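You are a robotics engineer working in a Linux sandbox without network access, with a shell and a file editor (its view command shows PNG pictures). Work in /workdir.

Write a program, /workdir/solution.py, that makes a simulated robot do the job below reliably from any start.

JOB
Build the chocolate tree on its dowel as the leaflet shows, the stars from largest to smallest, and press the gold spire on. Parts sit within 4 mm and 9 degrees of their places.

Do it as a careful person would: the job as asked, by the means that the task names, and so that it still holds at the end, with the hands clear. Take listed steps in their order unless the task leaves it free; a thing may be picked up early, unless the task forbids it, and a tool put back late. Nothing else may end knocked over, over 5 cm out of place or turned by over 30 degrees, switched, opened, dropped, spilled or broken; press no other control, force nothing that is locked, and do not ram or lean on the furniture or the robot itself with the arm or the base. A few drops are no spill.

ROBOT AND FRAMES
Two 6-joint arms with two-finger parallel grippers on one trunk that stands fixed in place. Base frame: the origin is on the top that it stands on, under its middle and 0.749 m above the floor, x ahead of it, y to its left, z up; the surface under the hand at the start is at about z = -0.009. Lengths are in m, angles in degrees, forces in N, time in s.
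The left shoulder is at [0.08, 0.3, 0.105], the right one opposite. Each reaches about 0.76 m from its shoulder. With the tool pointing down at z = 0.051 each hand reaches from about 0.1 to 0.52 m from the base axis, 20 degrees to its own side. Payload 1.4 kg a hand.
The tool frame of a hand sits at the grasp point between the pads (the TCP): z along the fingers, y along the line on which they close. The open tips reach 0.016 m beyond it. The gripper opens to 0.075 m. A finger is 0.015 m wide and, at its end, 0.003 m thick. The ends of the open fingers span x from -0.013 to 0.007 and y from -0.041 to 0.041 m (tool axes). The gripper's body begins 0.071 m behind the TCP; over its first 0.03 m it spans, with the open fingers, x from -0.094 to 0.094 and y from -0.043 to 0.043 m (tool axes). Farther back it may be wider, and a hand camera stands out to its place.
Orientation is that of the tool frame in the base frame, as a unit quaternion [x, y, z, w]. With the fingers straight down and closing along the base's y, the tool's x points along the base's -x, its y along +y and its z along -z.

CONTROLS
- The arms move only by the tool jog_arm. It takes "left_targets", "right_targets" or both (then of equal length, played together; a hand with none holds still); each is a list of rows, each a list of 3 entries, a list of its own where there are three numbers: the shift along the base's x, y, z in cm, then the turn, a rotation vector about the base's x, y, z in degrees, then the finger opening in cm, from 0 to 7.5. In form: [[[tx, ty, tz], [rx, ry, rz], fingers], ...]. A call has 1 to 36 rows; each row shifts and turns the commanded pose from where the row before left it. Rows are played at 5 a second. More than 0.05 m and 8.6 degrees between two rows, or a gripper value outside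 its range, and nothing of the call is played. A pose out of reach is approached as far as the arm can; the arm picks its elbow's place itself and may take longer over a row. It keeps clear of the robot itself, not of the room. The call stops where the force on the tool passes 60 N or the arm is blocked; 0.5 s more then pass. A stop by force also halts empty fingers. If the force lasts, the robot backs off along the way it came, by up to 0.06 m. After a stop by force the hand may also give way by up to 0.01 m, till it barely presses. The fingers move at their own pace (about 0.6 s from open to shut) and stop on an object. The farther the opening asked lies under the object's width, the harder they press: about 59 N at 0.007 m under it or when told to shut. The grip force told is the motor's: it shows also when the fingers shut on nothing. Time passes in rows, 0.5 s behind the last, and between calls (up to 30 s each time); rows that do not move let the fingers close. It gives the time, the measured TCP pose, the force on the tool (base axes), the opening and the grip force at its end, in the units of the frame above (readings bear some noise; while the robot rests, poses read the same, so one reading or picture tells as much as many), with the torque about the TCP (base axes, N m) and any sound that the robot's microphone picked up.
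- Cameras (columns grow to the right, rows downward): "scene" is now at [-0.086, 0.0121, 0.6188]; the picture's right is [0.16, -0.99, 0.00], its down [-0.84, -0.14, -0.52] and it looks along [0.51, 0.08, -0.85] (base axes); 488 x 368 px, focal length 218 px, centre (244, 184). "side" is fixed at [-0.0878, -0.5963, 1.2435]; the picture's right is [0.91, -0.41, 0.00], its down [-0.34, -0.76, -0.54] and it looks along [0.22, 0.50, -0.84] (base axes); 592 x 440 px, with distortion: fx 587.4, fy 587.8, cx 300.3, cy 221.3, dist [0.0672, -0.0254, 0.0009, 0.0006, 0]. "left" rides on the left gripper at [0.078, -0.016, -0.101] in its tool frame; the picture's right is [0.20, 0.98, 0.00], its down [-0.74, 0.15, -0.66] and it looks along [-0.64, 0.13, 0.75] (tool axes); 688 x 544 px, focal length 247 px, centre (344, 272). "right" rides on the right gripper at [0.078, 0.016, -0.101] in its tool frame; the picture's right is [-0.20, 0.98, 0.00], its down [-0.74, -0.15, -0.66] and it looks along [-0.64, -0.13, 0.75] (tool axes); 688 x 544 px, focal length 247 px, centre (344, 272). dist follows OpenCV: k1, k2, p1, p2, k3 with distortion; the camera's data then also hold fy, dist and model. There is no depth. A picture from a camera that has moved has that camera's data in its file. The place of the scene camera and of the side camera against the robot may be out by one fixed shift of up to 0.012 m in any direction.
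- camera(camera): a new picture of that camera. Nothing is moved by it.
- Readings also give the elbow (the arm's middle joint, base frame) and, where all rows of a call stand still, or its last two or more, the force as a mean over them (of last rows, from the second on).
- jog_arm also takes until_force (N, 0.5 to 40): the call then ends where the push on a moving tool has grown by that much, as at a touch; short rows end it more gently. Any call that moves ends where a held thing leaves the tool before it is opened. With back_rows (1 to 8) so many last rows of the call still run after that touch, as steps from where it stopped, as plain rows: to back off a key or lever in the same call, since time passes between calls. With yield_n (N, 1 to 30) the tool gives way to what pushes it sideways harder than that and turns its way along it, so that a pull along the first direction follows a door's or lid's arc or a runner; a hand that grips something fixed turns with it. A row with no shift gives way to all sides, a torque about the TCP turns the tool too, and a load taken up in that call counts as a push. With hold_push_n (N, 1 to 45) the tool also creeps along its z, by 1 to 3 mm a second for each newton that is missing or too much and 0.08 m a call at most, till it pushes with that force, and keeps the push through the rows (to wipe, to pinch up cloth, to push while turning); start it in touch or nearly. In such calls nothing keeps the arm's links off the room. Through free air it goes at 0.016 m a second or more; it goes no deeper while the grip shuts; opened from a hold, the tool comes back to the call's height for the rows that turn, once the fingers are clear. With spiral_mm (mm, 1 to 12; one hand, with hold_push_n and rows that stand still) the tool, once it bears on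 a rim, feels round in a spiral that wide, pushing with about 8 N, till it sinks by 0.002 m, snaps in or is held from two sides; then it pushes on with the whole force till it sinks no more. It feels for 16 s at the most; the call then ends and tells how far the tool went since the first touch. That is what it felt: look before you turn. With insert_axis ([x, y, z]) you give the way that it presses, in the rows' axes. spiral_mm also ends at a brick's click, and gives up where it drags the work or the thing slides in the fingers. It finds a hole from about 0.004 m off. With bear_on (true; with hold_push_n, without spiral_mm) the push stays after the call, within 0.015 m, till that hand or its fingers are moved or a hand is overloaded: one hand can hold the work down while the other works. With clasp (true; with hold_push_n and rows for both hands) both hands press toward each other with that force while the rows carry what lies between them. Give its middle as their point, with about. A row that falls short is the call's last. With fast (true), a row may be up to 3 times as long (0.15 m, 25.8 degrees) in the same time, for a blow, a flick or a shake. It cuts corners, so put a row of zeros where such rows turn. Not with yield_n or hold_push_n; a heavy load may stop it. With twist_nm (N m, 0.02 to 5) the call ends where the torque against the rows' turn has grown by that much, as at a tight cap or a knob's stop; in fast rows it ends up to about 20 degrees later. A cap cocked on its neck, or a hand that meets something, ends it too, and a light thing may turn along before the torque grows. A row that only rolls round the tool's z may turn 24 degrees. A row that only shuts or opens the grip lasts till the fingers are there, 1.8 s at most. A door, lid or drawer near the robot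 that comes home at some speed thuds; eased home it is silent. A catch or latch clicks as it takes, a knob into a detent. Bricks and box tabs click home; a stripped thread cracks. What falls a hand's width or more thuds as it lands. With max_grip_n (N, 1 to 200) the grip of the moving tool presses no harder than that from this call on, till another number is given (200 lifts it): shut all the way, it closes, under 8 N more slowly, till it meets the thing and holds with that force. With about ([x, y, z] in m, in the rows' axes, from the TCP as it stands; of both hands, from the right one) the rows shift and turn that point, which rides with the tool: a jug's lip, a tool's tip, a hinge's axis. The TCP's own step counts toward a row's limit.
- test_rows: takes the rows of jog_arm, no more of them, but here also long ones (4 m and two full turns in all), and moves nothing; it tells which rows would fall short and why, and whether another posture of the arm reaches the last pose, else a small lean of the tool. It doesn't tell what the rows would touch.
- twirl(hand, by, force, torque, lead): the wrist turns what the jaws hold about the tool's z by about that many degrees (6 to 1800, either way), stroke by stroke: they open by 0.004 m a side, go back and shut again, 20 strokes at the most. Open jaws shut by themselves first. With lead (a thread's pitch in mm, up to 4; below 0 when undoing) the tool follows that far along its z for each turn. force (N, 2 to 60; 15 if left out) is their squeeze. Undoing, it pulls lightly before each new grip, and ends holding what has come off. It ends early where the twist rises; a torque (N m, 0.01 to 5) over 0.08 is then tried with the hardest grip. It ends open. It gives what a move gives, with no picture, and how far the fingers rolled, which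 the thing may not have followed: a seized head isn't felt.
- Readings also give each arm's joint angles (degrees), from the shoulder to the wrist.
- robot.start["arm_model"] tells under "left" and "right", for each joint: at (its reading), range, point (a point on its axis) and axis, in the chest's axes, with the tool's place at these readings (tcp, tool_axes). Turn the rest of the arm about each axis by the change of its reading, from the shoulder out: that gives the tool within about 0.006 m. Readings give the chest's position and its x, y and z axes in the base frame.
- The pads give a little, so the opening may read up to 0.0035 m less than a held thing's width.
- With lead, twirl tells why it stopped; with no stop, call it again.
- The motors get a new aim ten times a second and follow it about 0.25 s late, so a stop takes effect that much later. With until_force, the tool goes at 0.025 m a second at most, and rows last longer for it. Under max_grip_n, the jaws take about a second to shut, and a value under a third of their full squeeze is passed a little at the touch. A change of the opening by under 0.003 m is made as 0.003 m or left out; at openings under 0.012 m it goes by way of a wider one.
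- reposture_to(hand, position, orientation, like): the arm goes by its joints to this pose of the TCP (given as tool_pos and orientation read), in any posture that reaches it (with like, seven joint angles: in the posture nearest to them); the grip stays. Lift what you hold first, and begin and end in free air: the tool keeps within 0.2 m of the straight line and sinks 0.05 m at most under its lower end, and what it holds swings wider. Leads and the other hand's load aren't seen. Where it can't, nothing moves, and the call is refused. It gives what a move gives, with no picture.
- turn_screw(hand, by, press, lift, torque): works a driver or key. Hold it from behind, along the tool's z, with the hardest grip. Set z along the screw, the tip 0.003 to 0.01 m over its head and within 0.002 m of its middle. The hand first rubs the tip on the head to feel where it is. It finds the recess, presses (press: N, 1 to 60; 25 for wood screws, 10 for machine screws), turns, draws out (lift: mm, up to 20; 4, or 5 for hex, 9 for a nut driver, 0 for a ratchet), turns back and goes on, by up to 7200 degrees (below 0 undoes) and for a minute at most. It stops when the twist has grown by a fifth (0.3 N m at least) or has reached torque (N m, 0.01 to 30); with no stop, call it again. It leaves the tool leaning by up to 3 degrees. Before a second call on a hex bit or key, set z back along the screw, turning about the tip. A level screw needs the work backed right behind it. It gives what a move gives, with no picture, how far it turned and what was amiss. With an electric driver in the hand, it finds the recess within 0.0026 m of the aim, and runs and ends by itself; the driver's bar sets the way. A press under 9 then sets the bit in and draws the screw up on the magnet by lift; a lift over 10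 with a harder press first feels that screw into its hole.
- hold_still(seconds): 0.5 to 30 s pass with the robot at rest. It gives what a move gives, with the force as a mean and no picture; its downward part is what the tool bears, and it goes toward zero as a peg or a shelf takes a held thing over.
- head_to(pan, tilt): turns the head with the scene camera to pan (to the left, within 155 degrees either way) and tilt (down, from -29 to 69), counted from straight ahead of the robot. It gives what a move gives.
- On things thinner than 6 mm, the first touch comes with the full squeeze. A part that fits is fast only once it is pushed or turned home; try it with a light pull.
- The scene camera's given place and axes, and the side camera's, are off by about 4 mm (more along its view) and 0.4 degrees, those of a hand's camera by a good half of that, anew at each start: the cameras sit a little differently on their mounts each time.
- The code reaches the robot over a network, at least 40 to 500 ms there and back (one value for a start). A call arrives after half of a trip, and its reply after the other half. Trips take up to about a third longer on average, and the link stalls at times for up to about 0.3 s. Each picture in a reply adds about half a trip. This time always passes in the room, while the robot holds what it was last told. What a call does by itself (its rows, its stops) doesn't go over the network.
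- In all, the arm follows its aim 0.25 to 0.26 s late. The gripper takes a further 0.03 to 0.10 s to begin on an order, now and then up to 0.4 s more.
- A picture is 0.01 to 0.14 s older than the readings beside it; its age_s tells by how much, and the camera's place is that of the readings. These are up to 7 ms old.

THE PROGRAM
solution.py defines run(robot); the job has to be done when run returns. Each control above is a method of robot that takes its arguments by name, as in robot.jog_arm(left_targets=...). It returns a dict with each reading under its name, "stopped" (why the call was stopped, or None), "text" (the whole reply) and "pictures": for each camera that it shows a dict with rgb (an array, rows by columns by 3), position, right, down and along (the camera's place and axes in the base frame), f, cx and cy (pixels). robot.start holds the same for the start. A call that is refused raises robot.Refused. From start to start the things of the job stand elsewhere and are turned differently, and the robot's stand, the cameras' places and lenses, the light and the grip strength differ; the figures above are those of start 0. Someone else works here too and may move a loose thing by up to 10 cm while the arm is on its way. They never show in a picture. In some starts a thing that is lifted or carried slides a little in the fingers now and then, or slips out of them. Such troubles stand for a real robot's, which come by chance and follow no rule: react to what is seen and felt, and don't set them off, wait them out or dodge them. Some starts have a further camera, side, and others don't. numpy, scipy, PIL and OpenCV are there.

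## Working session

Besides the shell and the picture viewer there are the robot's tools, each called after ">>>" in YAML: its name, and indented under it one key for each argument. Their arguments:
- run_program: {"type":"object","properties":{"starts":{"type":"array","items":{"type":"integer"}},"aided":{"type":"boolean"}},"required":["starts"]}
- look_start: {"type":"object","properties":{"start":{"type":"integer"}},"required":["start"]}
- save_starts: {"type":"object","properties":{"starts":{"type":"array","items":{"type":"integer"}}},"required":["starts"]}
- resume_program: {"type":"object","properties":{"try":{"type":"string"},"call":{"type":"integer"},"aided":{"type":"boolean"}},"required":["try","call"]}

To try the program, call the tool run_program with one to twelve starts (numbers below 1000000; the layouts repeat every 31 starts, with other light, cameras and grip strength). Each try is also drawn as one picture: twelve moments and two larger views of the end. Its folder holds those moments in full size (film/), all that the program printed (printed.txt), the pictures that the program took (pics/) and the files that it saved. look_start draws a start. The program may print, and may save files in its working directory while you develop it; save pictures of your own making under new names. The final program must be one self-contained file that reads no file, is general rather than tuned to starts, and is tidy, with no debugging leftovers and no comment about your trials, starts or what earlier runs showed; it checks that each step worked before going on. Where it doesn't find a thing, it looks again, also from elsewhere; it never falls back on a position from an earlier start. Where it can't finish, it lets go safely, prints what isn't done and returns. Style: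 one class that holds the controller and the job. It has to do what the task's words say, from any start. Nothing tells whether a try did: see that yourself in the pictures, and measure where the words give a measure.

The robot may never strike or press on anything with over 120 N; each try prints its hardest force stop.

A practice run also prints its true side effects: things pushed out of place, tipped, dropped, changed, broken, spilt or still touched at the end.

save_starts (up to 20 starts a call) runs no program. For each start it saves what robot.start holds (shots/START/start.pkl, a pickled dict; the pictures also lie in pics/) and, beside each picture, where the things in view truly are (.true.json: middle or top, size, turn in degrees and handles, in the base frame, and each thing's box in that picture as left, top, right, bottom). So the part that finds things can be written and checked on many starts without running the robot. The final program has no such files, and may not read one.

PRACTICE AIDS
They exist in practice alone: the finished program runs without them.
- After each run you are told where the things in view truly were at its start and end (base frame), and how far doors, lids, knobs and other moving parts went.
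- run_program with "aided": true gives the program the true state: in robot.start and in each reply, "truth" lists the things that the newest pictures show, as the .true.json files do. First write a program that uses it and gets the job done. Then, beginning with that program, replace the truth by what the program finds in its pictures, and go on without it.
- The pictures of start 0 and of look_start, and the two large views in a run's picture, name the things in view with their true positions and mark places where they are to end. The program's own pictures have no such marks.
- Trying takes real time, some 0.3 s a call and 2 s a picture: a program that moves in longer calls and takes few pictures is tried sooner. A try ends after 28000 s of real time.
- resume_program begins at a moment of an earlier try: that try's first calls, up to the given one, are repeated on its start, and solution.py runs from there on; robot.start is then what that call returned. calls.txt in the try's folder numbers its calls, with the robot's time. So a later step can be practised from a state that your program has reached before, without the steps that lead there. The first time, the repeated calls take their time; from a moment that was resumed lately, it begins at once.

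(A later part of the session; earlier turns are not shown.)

```bash
cd /workdir; ls; wc -l src/*.py dev/*.py; cat src/a_head.py
```

```text
dev
pics
runs
shots
solution.py
src
start0
v
   558 src/a_head.py
   391 src/b_mind.py
   583 src/c_job.py
    17 dev/band.py
    71 dev/base.py
    36 dev/calib.py
    49 dev/common.py
    18 dev/dry.py
    43 dev/dry2.py
    38 dev/e1.py
    20 dev/e2.py
    23 dev/e3.py
    27 dev/e4.py
    24 dev/e5.py
    22 dev/e6.py
    66 dev/errfit.py
    39 dev/errfit2.py
    25 dev/fing.py
    30 dev/fing2.py
    24 dev/ik.py
    16 dev/kin.py
    10 dev/lay.py
    43 dev/mkexp.py
    19 dev/rect.py
    25 dev/shape.py
    14 dev/sheet.py
    16 dev/stiff.py
    11 dev/t1.py
    21 dev/t2.py
    14 dev/t3.py
    11 dev/t4.py
    27 dev/t5.py
    12 dev/t6.py
    54 dev/t7.py
    20 dev/t8.py
    20 dev/t9.py
    27 dev/tint.py
    25 dev/tri.py
   129 dev/vis0.py
  2618 total
"""Builds the chocolate tree on its dowel and presses the spire on.

One Kalman filter holds the errors of both arms and of the cameras together with the pose of
every thing. It is fed by fitting the outlines of the things to the edges in each picture.
Lengths are in m and angles in radians, unless a name or a comment says otherwise.
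"""
from functools import lru_cache
from types import SimpleNamespace as Record

import cv2
import numpy as np
from scipy import ndimage
from scipy.sparse.csgraph import dijkstra
from scipy.spatial import ConvexHull
from scipy.spatial.transform import Rotation

MM = 1e-3
DEG = np.pi / 180
UP = np.array([0.0, 0.0, 1.0])

# The parts, as the leaflet orders them. A star is given by the radii of its tips and notches.
STARS = {"star 1": (66, 28.8), "star 2": (58, 26.8), "star 3": (50, 24.8),
         "star 4": (43, 22.8), "star 5": (36, 20.8), "star 6": (29, 18.8)}
ORDER = ["trunk", "star 1", "ring", "star 2", "ring", "star 3", "ring", "star 4", "ring",
         "star 5", "ring", "star 6", "spire"]
FOOT_TOP = 24 * MM
DOWEL_TOP = 206 * MM

# The arms: joint ranges, joint stiffness in N m / rad and the TCP as seen from the wrist.
JOINT_LOW = np.array([-148, -88, 2, -88, 2, -118]) * DEG
JOINT_HIGH = np.array([173, 118, 175, 88, 178, 118]) * DEG
STIFFNESS = np.array([370.0, 370.0, 400.0, 17.0, 17.0, 17.0])
UPPER_ARM, FOREARM, WRIST_LINK, ELBOW_BEND = 0.264, 0.25224, 0.0741, 13.76 * DEG
WRIST_TO_TCP = np.array([0.044, 0.0, 0.1663])
MAX_GAP = 75 * MM


# ---------------------------------------------------------------- poses

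def vec(x, y, z):
    return np.stack(np.broadcast_arrays(x, y, z), -1).astype(float)


def norm(v):
    return np.linalg.norm(v, axis=-1)


def frame(place=(0, 0, 0), axes=np.eye(3)):
    """Homogeneous poses; like all helpers here it takes one item or a batch."""
    place = np.asarray(place, float)
    pose = np.zeros(np.broadcast_shapes(place.shape[:-1], axes.shape[:-2]) + (4, 4))
    pose[..., :3, :3], pose[..., :3, 3], pose[..., 3, 3] = axes, place, 1
    return pose


def turn(v):
    return Rotation.from_rotvec(np.reshape(v, (-1, 3))).as_matrix().reshape(np.shape(v) + (3,))


def turn_vector(axes):
    return Rotation.from_matrix(axes.reshape(-1, 3, 3)).as_rotvec().reshape(axes.shape[:-1])


def to_pose(step):
    return frame(step[..., :3], turn(step[..., 3:]))


def to_step(pose):
    return np.concatenate([pose[..., :3, 3], turn_vector(pose[..., :3, :3])], -1)


def inverse(pose):
    return np.linalg.inv(pose)


def apply(pose, points):
    return points @ np.swapaxes(pose[..., :3, :3], -1, -2) + pose[..., None, :3, 3]


def moved(pose, by):
    return frame(pose[..., :3, 3] + by, pose[..., :3, :3])


def bearing(heading):
    return vec(np.cos(heading), np.sin(heading), 0)


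def heading_of(v):
    return np.arctan2(v[..., 1], v[..., 0])


def wrap(angle, period=2 * np.pi):
    return (angle + period / 2) % period - period / 2


def attitude(heading, tilt):
    """Tool axes with a level grip line; tilt 0 points down, 90 degrees along the heading."""
    ahead, tilt = bearing(heading), np.asarray(tilt, float)[..., None]
    z = np.sin(tilt) * ahead - np.cos(tilt) * UP
    x = -np.cos(tilt) * ahead - np.sin(tilt) * UP
    return np.stack([x, np.cross(z, x), z], -1)


# ---------------------------------------------------------------- arm kinematics

def arm_base(side):
    return np.array([0.06, 0.3 * side, 0.105])


def arm_chain(side, q):
    """Points on the six joint axes, the axes and the tool pose; side is 1 on the left."""
    out = bearing(-side * q[..., 0])
    across = np.cross(UP, out)

    def link(pitch):
        return np.sin(pitch)[..., None] * out + np.cos(pitch)[..., None] * UP

    pitch = q[..., 1:4].sum(-1)
    swing, roll = side * (q[..., 4:5] - np.pi / 2), -side * q[..., 5:6]
    shoulder = arm_base(side) + 0.02 * out
    elbow = shoulder + UPPER_ARM * link(q[..., 1])
    forearm = elbow + FOREARM * link(q[..., 1] + q[..., 2] - ELBOW_BEND)
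    wrist = forearm + WRIST_LINK * link(pitch)
    z = np.cos(swing) * link(pitch) + np.sin(swing) * across
    hinge = link(pitch + np.pi / 2)
    x = np.cos(roll) * hinge + np.sin(roll) * np.cross(z, hinge)
    axes = np.stack([x, np.cross(z, x), z], -1)
    points = np.stack([shoulder - 0.02 * out, shoulder, elbow, forearm, wrist, wrist], -2)
    spins = np.stack([0 * out - side * UP, across, across, across, side * hinge, -side * z], -2)
    return points, spins, frame(wrist + axes @ WRIST_TO_TCP, axes)


def arm_joints(side, tool):
    """Joint angles for tool poses; a pose too far away gives a straight elbow, out of range."""
    wrist = tool[..., :3, 3] - tool[..., :3, :3] @ WRIST_TO_TCP - arm_base(side)
    heading = heading_of(wrist)
    out, x, z = bearing(heading), tool[..., :3, 0], tool[..., :3, 2]
    pitch = np.arctan2((z * out).sum(-1), z[..., 2]) % (2 * np.pi)
    r = norm(wrist[..., :2]) - 0.02 - WRIST_LINK * np.sin(pitch)
    h = wrist[..., 2] - WRIST_LINK * np.cos(pitch)
    cosine = (r * r + h * h - UPPER_ARM ** 2 - FOREARM ** 2) / (2 * UPPER_ARM * FOREARM)
    bend = np.arccos(np.clip(cosine, -1, 1))
    lift = np.arctan2(r, h) - np.arctan2(FOREARM * np.sin(bend), UPPER_ARM + FOREARM * np.cos(bend))
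    swing = np.arcsin(np.clip((z * np.cross(UP, out)).sum(-1), -1, 1))
    hinge = np.cos(pitch)[..., None] * out - np.sin(pitch)[..., None] * UP
    roll = np.arctan2((x * np.cross(z, hinge)).sum(-1), (x * hinge).sum(-1))
    return np.stack([-side * heading, lift, bend + ELBOW_BEND, pitch - lift - bend - ELBOW_BEND,
                     np.pi / 2 + side * swing, -side * roll], -1)


def joint_room(q):
    """How far joint angles are from the ends of their ranges and from a stretched elbow."""
    return np.minimum(np.minimum(q - JOINT_LOW, JOINT_HIGH - q).min(-1),
                      (q[..., 2] - ELBOW_BEND - 12 * DEG) / 2)


def weight_torques(side, q):
    points, spins, tool = arm_chain(side, q)
    middles = (points[..., 1:5, :] + points[..., 2:, :]) / 2
    hand = apply(tool, np.array([[-0.035, 0.0, -0.085]]))
    masses = np.concatenate([middles[..., :1, :], middles, hand], -2)
    weights = 9.81 * np.triu(np.tile([0, 1.2, 1.2, 0.4, 0.35, 0.8], (6, 1)))
    levers = weights @ masses - weights.sum(1)[:, None] * points
    return (np.cross(levers, -UP) * spins).sum(-1)


# ---------------------------------------------------------------- shapes

def convex(points):
    points = np.reshape(points, (-1, 3))
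    planes = np.unique(ConvexHull(points).equations.round(6), axis=0)
    centre = (points.min(0) + points.max(0)) / 2
    return Record(planes=planes, centre=centre, radius=norm(points - centre).max())


def box(xs, ys, zs):
    return convex(np.array([(x, y, z) for x in xs for y in ys for z in zs]) * MM)


def solid(edges, pieces, flanks=None, shine=0.0):
    """A shape; shine is the share of its outline that reflections are expected to spoil."""
    edges = np.vstack(edges)
    return Record(edges=edges, pieces=pieces, flanks=flanks, shine=shine,
                  radius=norm(edges[:, :2]).max(), height=edges[:, 2].max())


def edge_line(a, b, face, other, spacing, sharp=True):
    """Samples of a straight edge: place, run, the normals of its two faces, and sharpness."""
    count = max(1, round(norm(b - a) / spacing))
    places = a + np.outer((np.arange(count) + 0.5) / count, b - a)
    return np.c_[places, np.tile(np.r_[(b - a) / count, face, other, sharp], (count, 1))]


def lathe(profile, cuts, shine=0.0, spacing=0.7 * MM):
    """A turned shape from (radius, height) corners in mm; cuts part it into convex pieces."""
    profile = np.array(profile, float) * MM
    runs = np.diff(profile, axis=0)
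    normals = runs[:, ::-1] * [1, -1] / norm(runs)[:, None]
    edges = []
    for (r, z), a, b in zip(profile[1:], normals, normals[1:]):
        count = int(np.clip(2 * np.pi * r / spacing, 8, 240))
        out = bearing(np.arange(count) * 2 * np.pi / count)
        edges.append(np.c_[r * out + z * UP, np.cross(UP, out) * 2 * np.pi * r / count,
                           a[0] * out + a[1] * UP, b[0] * out + b[1] * UP,
                           np.full(count, a @ b < 0.6)])
    flanks = [edge_line(vec(a[0], 0, a[1]), vec(b[0], 0, b[1]), vec(n[0], 0, n[1]), UP, spacing)
              for a, b, n in zip(profile, profile[1:], normals) if n[0] > 0.1]
    around = bearing(np.arange(16) * np.pi / 8)
    pieces = [convex([r * around + z * UP for r, z in profile[a:b + 1]]) for a, b in cuts]
    return solid(edges, pieces, np.vstack(flanks), shine)


def bead(radius, height):
    return lathe([(4.5, 1), (4.5, 0), (radius, 0), (radius, height), (4.5, height), (4.5, height - 1)],
                 [(2, 3)])


def star(tip, notch):
    point = np.array([[tip, -2.3, 0], [tip, 2.3, 0], [notch * 0.866, notch * 0.5, 0]]) * MM
    corners = np.vstack([point @ turn(UP * k * np.pi / 3).T for k in range(6)])
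    nexts = np.roll(corners, -1, 0)
    faces = np.cross(nexts - corners, UP) / norm(nexts - corners)[:, None]
    top = 12 * MM * UP
    edges = [bead(14, 12).edges]
    edges[0] = edges[0][norm(edges[0][:, :2]) < 5 * MM]
    for lift, flat in ((0 * top, -UP), (top, UP)):
        edges += [edge_line(a + lift, b + lift, n, flat, MM) for a, b, n in zip(corners, nexts, faces)]
    edges += [edge_line(a, a + top, n, m, MM, False)
              for a, n, m in zip(corners, faces, np.roll(faces, 1, 0))]
    bars = [corners[(np.array([-1, 0, 1, 2, 8, 9, 10, 11]) + 3 * k) % 18] for k in range(3)]
    return solid(edges, [convex([bar, bar + top]) for bar in bars])


def leaflet(lean=27 * DEG):
    """A leaning A3 card with its boldest print; it looks along -y from the middle of its lower edge."""
    rise, face = vec(0, np.sin(lean), np.cos(lean)), vec(0, -np.cos(lean), np.sin(lean))
    strokes = [[(-210, 297), (210, 297), (210, 0), (-210, 0), (-210, 297)],
               [(-20, 14), (2, 80), (24, 14), (-20, 14)], [(-190, 184), (200, 184)], [(-190, 97), (60, 97)],
               (136, 46) + 34 * bearing(np.linspace(0, 2 * np.pi, 17))[:, :2]]
    strokes = [np.array([vec(u, 0, 0) + h * rise for u, h in stroke]) * MM for stroke in strokes]
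    edges = [edge_line(a, b, face, face, 4 * MM) for line in strokes for a, b in zip(line, line[1:])]
    body = convex(np.r_[strokes[0], vec([-0.21, 0.21], 0.195, 0)])
    return solid(edges, [body])


@lru_cache(64)
def gripper(gap_mm):
    """The fingers' outline as the hand camera sees it, the hand's solids, and balls that fill it."""
    rim = np.array([(6.3, 19.3, -40.7), (6.2, 7.6, -12.5), (6.3, 2.7, 14.8), (5.8, 0.1, 14.2),
                    (-4.4, 0, 14.4), (-17.3, 0.1, 0.3), (-53.3, 2.6, -39.2)])
    sections = [(14.8, -4.5, 2.7), (-12.5, -29, 7.6), (-41, -55, 19.5), (-71, -90, 26)]
    finger = ([(x, 1.2, 13, 2.5) for x in (-3, 4)] + [(x, 2, 6, 3) for x in (-9, -3, 3.5)]
              + [(x, 3, -3, 4.5) for x in (-16, -7, 2)] + [(x, 4, -14, 6.5) for x in (-24, -12, 0)]
              + [(x, 6, -27, 9) for x in (-34, -18, -2)] + [(x, 9, -42, 12) for x in (-46, -25, -4)]
              + [(x, 11, -58, 14) for x in (-60, -32, -6)])
    balls = [(x, y, -86, 19) for x in (-78, -44, -10) for y in (-32, 0, 32)]
    balls += [(-44, 0, -115, 34), (-44, 0, -145, 36), (5, 0, -115, 22), (45, 0, -115, 22)]
    balls += [(x, y, z, 13) for x, z in ((83, -106), (91, -115)) for y in (-26, -9, 9, 26)]
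    pieces = [box((-94, 8), (-50, 50), (-105, -66)), box((-76, -12), (-32, 32), (-200, -100))]
    edges, facing = [], vec(0.6, 0, -0.8)
    for side in (1, -1):
        def place(points):
            return (np.array(points, float) + [0, gap_mm / 2, 0]) * [1, side, 1] * MM

        edges += [edge_line(a, b, facing, facing, MM) for a, b in zip(place(rim), place(rim)[1:])]
        rings = [place([(x, y, z) for x in (back, 6.3) for y in (0, thick)]) for z, back, thick in sections]
        pieces += [convex(pair) for pair in zip(rings, rings[1:])]
        balls += [(x, side * (y + gap_mm / 2), z, r) for x, y, z, r in finger]
    return Record(edges=edges, pieces=pieces, balls=np.array(balls) * MM)


SHAPES = {name: star(*radii) for name, radii in STARS.items()}
SHAPES["trunk"] = bead(18.8, 26)
SHAPES["ring"] = bead(14, 14)
SHAPES["leaflet"] = leaflet()
SHAPES["foot"] = lathe([(1, 0), (75, 0), (75, 21), (72, 24), (4, 24), (4, 203), (2.5, 206), (0.1, 206)],
                       [(1, 3), (4, 6)])
SHAPES["spire"] = lathe([(5.2, 1), (5.2, 0), (11.7, 0), (11.7, 20.2), (8, 20.7), (8, 22.5), (10.9, 25.7),
                         (12.7, 29.7), (13, 34.1), (11.8, 38.3), (9.3, 41.9), (5.8, 44.4), (0.9, 68), (0.1, 68)],
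                        [(2, 3), (5, 11), (11, 12)], shine=0.15)


def shape_edges(shape, eye):
    """The edges of a shape that face an eye: places, runs, and the outward side of silhouettes."""
    place, run, a, b = (shape.edges[:, i:i + 3] for i in (0, 3, 6, 9))
    front_a, front_b = (((eye - place) * n).sum(1) > 0 for n in (a, b))
    rim = front_a != front_b
    keep = rim | (front_a & (shape.edges[:, 12] > 0))
    found = [np.c_[place, run, (a + b) * rim[:, None]][keep]]
    if shape.flanks is not None:
        r, z, dr, dz, nr, nz = shape.flanks[:, [0, 2, 3, 5, 6, 8]].T[..., None]
        cosine = ((r - nz / nr * (eye[2] - z)) / max(norm(eye[:2]), MM))[:, 0]
        for side in (1, -1):
            out = bearing(heading_of(eye) + side * np.arccos(np.clip(cosine, -1, 1)))
            found.append(np.c_[r * out + z * UP, dr * out + dz * UP, nr * out + nz * UP][abs(cosine) < 1])
    found = np.vstack(found)
    return found[:, :3], found[:, 3:6], found[:, 6:]


def passes_within(points, eye, centres, radii):
    """For each point and ball, whether the ray from the point to the eye meets the ball."""
    rays, centres = points - eye, centres - eye
    along, length = rays @ centres.T, (rays * rays).sum(1)[:, None]
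    t = np.clip(along / length, 0, 1)
    return (centres * centres).sum(1) - 2 * t * along + t * t * length < radii ** 2


def screened(pieces, points, eye, grow):
    """Whether convex pieces, grown by a margin, stand between points and the eye."""
    near = passes_within(points, eye, np.array([p.centre for p in pieces]),
                         np.array([p.radius + 2 * grow for p in pieces]))
    hit = np.zeros(len(points), bool)
    for k in np.flatnonzero(near.any(0)):
        normals, offsets = pieces[k].planes[:, :3], pieces[k].planes[:, 3] - grow
        a, b = points[near[:, k]] @ normals.T + offsets, normals @ eye + offsets
        t = a / (a - b + 1e-12)
        enter = np.where(a > 0, np.where(b > 0, 2, t), 0).max(1)
        hit[near[:, k]] |= enter < np.where(b > 0, t, 1).min(1)
    return hit


# ---------------------------------------------------------------- pictures

def picture_pose(picture):
    axes = np.c_[picture["right"], picture["down"], picture["along"]]
    return frame(picture["position"], Rotation.from_matrix(axes).as_matrix())


def pixels(view, points):
    return points[..., :2] / np.maximum(points[..., 2:], MM) * view.focal + view.centre


def in_picture(view, uv, border=3):
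    return ((uv > border) & (uv < view.size - 1 - border)).all(-1)


def sample(image, uv):
    uv = np.asarray(uv, np.float32)
    return cv2.remap(image, uv[..., 0], uv[..., 1], cv2.INTER_LINEAR)


def edge_field(image, full):
    """The doubled direction of the colour gradient, of unit length from a contrast of full on."""
    gx, gy = cv2.Sobel(image, -1, 1, 0, scale=0.125), cv2.Sobel(image, -1, 0, 1, scale=0.125)
    xx, xy, yy = (gx * gx).sum(2), (gx * gy).sum(2), (gy * gy).sum(2)
    power = xx + yy + 1e-6
    return np.dstack([xx - yy, 2 * xy]) * (np.minimum(np.sqrt(power) / full, 1) / power)[..., None]


def agreement(field, uv, normals):
    """From -1 to 1: how well the picture's edges at uv run across the normals."""
    doubled = np.c_[normals[:, 0] ** 2 - normals[:, 1] ** 2, 2 * normals[:, 0] * normals[:, 1]]
    return (sample(field, uv) * doubled).sum(-1)


def nearest_edges(view, uv, normals, reach):
    """Along each normal, the way to the best edge, its contrast, and +1 if it gets brighter."""
    ts = np.arange(-reach - 1, reach + 1.01, 0.5)
    line = uv[:, None] + normals[:, None] * ts[:, None]
    beside = (normals[:, ::-1] * [1, -1])[:, None]
    colours = sum(sample(view.image, line + k * beside) for k in (-0.8, 0, 0.8)) / 3
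    change = colours[:, 2:] - colours[:, :-2]
    slope, ts = norm(change), ts[1:-1]
    peak = (slope[:, 1:-1] >= slope[:, 2:]) & (slope[:, 1:-1] > slope[:, :-2])
    merit = peak * np.sqrt(slope[:, 1:-1]) * np.exp(-0.8 * (ts[1:-1] / reach) ** 2)
    i, j = np.arange(len(uv)), merit.argmax(1) + 1
    a, b, c = slope[i, j - 1], slope[i, j], slope[i, j + 1]
    way = ts[j] + 0.25 * np.clip((a - c) / np.minimum(a - 2 * b + c, -1e-6), -2, 2)
    return way, b * (merit.max(1) > 0), np.tanh(change[i, j].sum(-1) / 60)


def trace(view, shape, pose, hidden=None, spacing=2.5):
    """The visible outline of a shape posed in the camera's frame, a sample every few pixels."""
    eye = inverse(pose)[:3, 3]
    place, run, outward = shape_edges(shape, eye)
    seen = apply(pose, place)
    uv = pixels(view, seen)
    along = pixels(view, apply(pose, place + run)) - uv
    length = norm(along) * (in_picture(view, uv) & (seen[:, 2] > 0.02))
    spacing = max(spacing, length.sum() * spacing / 1000)
    keep = np.flatnonzero(np.diff(np.floor(np.cumsum(length) / spacing), prepend=0) > 0)
    if shape.pieces:
        keep = keep[~screened(shape.pieces, place[keep], eye, -0.25 * MM)]
    total = len(keep)
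    if hidden and total:
        keep = keep[~hidden(seen[keep])]
    place, seen = place[keep], seen[keep]
    normals = along[keep, ::-1] * [1, -1] / length[keep, None]
    pull = np.c_[normals, -(normals * seen[:, :2]).sum(1) / seen[:, 2]] * view.focal / seen[:, 2:]
    pull = pull @ pose[:3, :3]
    outward = np.sign((pull * outward[keep]).sum(1))
    weight = np.where(outward == 0, 0.4, np.where(place[:, 2] < 1e-6, 0.6, 1.0))
    return Record(place=place, uv=uv[keep], normals=normals, outward=outward, weight=weight,
                  slopes=np.c_[pull, np.cross(place, pull)], shown=len(keep) / max(total, 1))


def sweep(view, outline, pose, spread, rng, most=8000):
    """The step from a pose, within its spread, that lays an outline best on the picture's edges."""
    values, vectors = np.linalg.eigh(spread)
    root = vectors * np.sqrt(np.maximum(values, 0))
    _, sizes, ways = np.linalg.svd(outline.slopes @ root / len(outline.uv) ** 0.5, full_matrices=False)
    ways, sizes = ways[sizes > 0.5] @ root.T, sizes[sizes > 0.5]
    if not len(sizes):
        return np.zeros(6)
    some = slice(None, None, len(outline.uv) // 70 + 1)
    weight = outline.weight[some] / outline.weight[some].sum()
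    count = int(min(most, np.prod(1 + 4 * sizes)))
    tries = rng.uniform(-3.3, 3.3, (count, len(sizes)))
    tries[0] = 0
    for field, scatter in ((view.wide_field, 2.0), (view.field, 0.8), (view.field, None)):
        uv = pixels(view, apply(pose @ to_pose(tries @ ways), outline.place[some]))
        score = agreement(field, uv, outline.normals[some]) @ weight - 0.006 * (tries ** 2).sum(1)
        best = tries[np.argsort(-score)[:max(4, count // 100)]]
        if scatter:
            near = np.repeat(best, 15, 0)
            tries = np.vstack([best, near + rng.normal(size=near.shape) * np.minimum(scatter / sizes, 0.7)])
    return best[0] @ ways


def fit_outline(view, shape, pose, spread, step, hidden=None):
    """Refines a step from a pose on the edges; gives what they tell of it, and how well they fit."""
    for reach in (3.5, 2.5, 2.0, 1.5):
        outline = trace(view, shape, pose @ to_pose(step), hidden)
        if len(outline.uv) < 8:
            return None
        way, contrast, brighter = nearest_edges(view, outline.uv, outline.normals, reach)
        found = outline.uv + outline.normals * way[:, None]
        clean = np.clip(agreement(view.fine_field, found[None], outline.normals)[0] / 0.7, 0, 1)
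        # Light blooms into the dark. What is left of such errors is shared by all the edges.
        way = way + 0.22 * brighter + 0.1 * outline.outward
        shared = np.c_[0.12 * outline.normals, 0.15 * outline.outward, 0.2 * brighter]
        slopes, target, miss = np.c_[outline.slopes, shared], way + outline.slopes @ step, way
        for scale in (0.8 * reach, 0.5 * reach, 0.4 * reach):
            weight = outline.weight * clean * np.minimum(contrast / 10, 1) / (1 + (miss / scale) ** 2) ** 2
            weighted = slopes.T * weight / 0.5 ** 2
            both, pulls = weighted @ slopes, weighted @ target
            loose = np.linalg.inv(both[6:, 6:] + np.eye(4))
            info = both[:6, :6] - both[:6, 6:] @ loose @ both[6:, :6]
            pull = pulls[:6] - both[:6, 6:] @ loose @ pulls[6:]
            lever = np.linalg.solve(np.eye(6) + info @ spread, pull)
            step = spread @ lever
            miss = target - slopes @ np.r_[step, loose @ (pulls[6:] - both[6:, :6] @ step)]
    quality = np.average(clean * (contrast > 0) * np.exp(-(miss / 0.9) ** 4), weights=outline.weight ** 1.5)
    return Record(step=step, info=info, pull=pull, surprise=lever @ step, quality=quality + shape.shine,
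                  outline=outline, miss=miss, weight=weight)


def rank_poses(view, shape, poses, eye):
    """How well a shape, seen as from an eye in its frame, lies on a picture's edges at many poses."""
    place, run, _ = shape_edges(shape, eye)
    length = np.cumsum(norm(run) * ~screened(shape.pieces, place, eye, -0.25 * MM))
    some = np.searchsorted(length, (np.arange(100) + 0.5) / 100 * length[-1])
    scores = []
    for batch in np.array_split(poses, len(poses) // 4000 + 1):
        uv = pixels(view, apply(batch, place[some]))
        u, v = np.moveaxis(pixels(view, apply(batch, place[some] + run[some])) - uv, -1, 0)
        doubled = np.stack([v * v - u * u, -2 * u * v], -1) / (u * u + v * v + 1e-9)[..., None]
        scores.append((sample(view.wide_field, uv) * doubled).sum(-1).mean(-1))
    return np.concatenate(scores)


def tint_map(view, uv, valid):
    """For a grid on the table: how much lighter, redder and yellower each cell is than the top."""
    logs = np.log(sample(view.image, uv) + 8)
    sparse, known = logs[::8, ::8], valid[::8, ::8]
    sparse = np.where(known[..., None], sparse, np.median(sparse[known], 0))
    plain = cv2.resize(ndimage.median_filter(sparse, (15, 15, 1)), valid.shape[::-1])
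    r, g, b = np.moveaxis(logs - plain, -1, 0)
    return np.dstack([(r + g + b) / 3, r - g, g - b])


def blobs(tint, valid):
    """The middles (row, column) and inner radii, in cells, of patches that aren't bare table."""
    light, red, yellow = np.moveaxis(cv2.GaussianBlur(tint, (0, 0), 1.0), -1, 0)
    warm = red + yellow
    found = []
    for mask in ((light < -0.3) | (warm > 0.2), (warm > 0.07) & (light > -0.2), (light > 0.13) & (warm > 0.02)):
        mask = cv2.morphologyEx((mask & valid).astype(np.uint8), cv2.MORPH_CLOSE, np.ones((3, 3)))
        mask = ndimage.binary_fill_holes(mask).astype(np.uint8)
        depth = cv2.GaussianBlur(cv2.distanceTransform(mask, cv2.DIST_L2, 5), (0, 0), 1.0)
        peaks = np.argwhere((depth > 2.8) & (depth >= ndimage.maximum_filter(depth, 9)) & valid)
        for cell in sorted(map(tuple, peaks), key=lambda c: -depth[c]):
            if all(np.hypot(*np.subtract(cell, c)) > max(4, r) for c, r in found):
                found.append((cell, depth[cell]))
    return found


# ---------------------------------------------------------------- grips

def lying(name, place, yaw):
    """The pose of a thing on the table, by the place under its middle."""
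    if name != "spire":
        return frame(place, turn(np.multiply.outer(yaw, UP)))
    axes = turn(np.multiply.outer(yaw, UP)) @ turn(vec(0, 88 * DEG, 0))
    return frame(place + 13 * MM * UP - 34 * MM * axes[..., 2], axes)


def middle(name, pose):
    return apply(pose, UP[None] * SHAPES[name].height / 2)[..., 0, :]


def yaw_of(name, pose):
    return heading_of(pose[..., :3, 2 if name == "spire" else 0])


def grip_width(name):
    """A star is held by two neighbouring tips, so that the hand stays clear of the dowel."""
    if name in STARS:
        return (STARS[name][0] + 4) * MM
    return 23.4 * MM if name == "spire" else 2 * SHAPES[name].radius


def grip_headings(name, pose):
    if name in STARS:
        return yaw_of(name, pose) + np.arange(30, 360, 60) * DEG
    if name == "spire":
        return yaw_of(name, pose) + np.array([0, np.pi])
    return np.arange(0, 360, 15) * DEG


def grip_pose(name, pose, floor, heading, tilt):
    """The tool pose that takes a thing with the fingertips just above the floor it lies on."""
    centre, lead = pose[:3, 3], (10 * np.sin(tilt) - np.cos(tilt)) * MM
    if name in STARS:
        lead = lead + (0.866 * STARS[name][0] - 2.2) * MM
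        heading = heading + wrap(yaw_of(name, pose) + 30 * DEG - heading, 60 * DEG)
    elif name == "spire":
        centre = centre + 10 * MM * pose[:3, 2]
        if pose[2, 2] < 0.5:
            heading = heading + wrap(yaw_of(name, pose) - heading, np.pi)
    height = floor + (7 * abs(np.sin(tilt)) + 16 * np.cos(tilt) + 2.5) * MM
    place = centre * [1, 1, 0] - np.expand_dims(lead, -1) * bearing(heading) + np.multiply.outer(height, UP)
    return frame(place, attitude(heading, tilt))


def upright_pose(held, place, heading, yaw=None):
    """The tool pose that stands a held part upright on a place, a star at a yaw if one is given."""
    axes = attitude(heading, np.arctan2(-held[0, 2], -held[2, 2]))
    axes = turn(np.cross(axes @ held[:3, 2], UP)) @ axes
    if yaw is not None:
        axes = turn(np.multiply.outer(wrap(yaw - heading_of(axes @ held[:3, 0]), 60 * DEG), UP)) @ axes
    return frame(place - axes @ held[:3, 3], axes)


def headroom(held):
    """How much dowel may stand above a held part's underside before it meets the gripper's body."""
    (x, _, z), (sine, _, cosine) = held[:3, 3], -held[:3, 2]
    way = (z + 66 * MM) / max(cosine, 0.01)
    passes = (x - way * sine + 94 * MM) * cosine < -6 * MM
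    return DOWEL_TOP if passes or cosine < 0.1 else way - 4 * MM * abs(sine) / cosine


def eased(count):
    return (1 - np.cos(np.arange(1, count + 1) * np.pi / count)) / 2


def looseness(shift, yaw, lift=0.2 * MM, tilt=0.2 * DEG):
    return np.array([shift, shift, lift, tilt, tilt, yaw])
```

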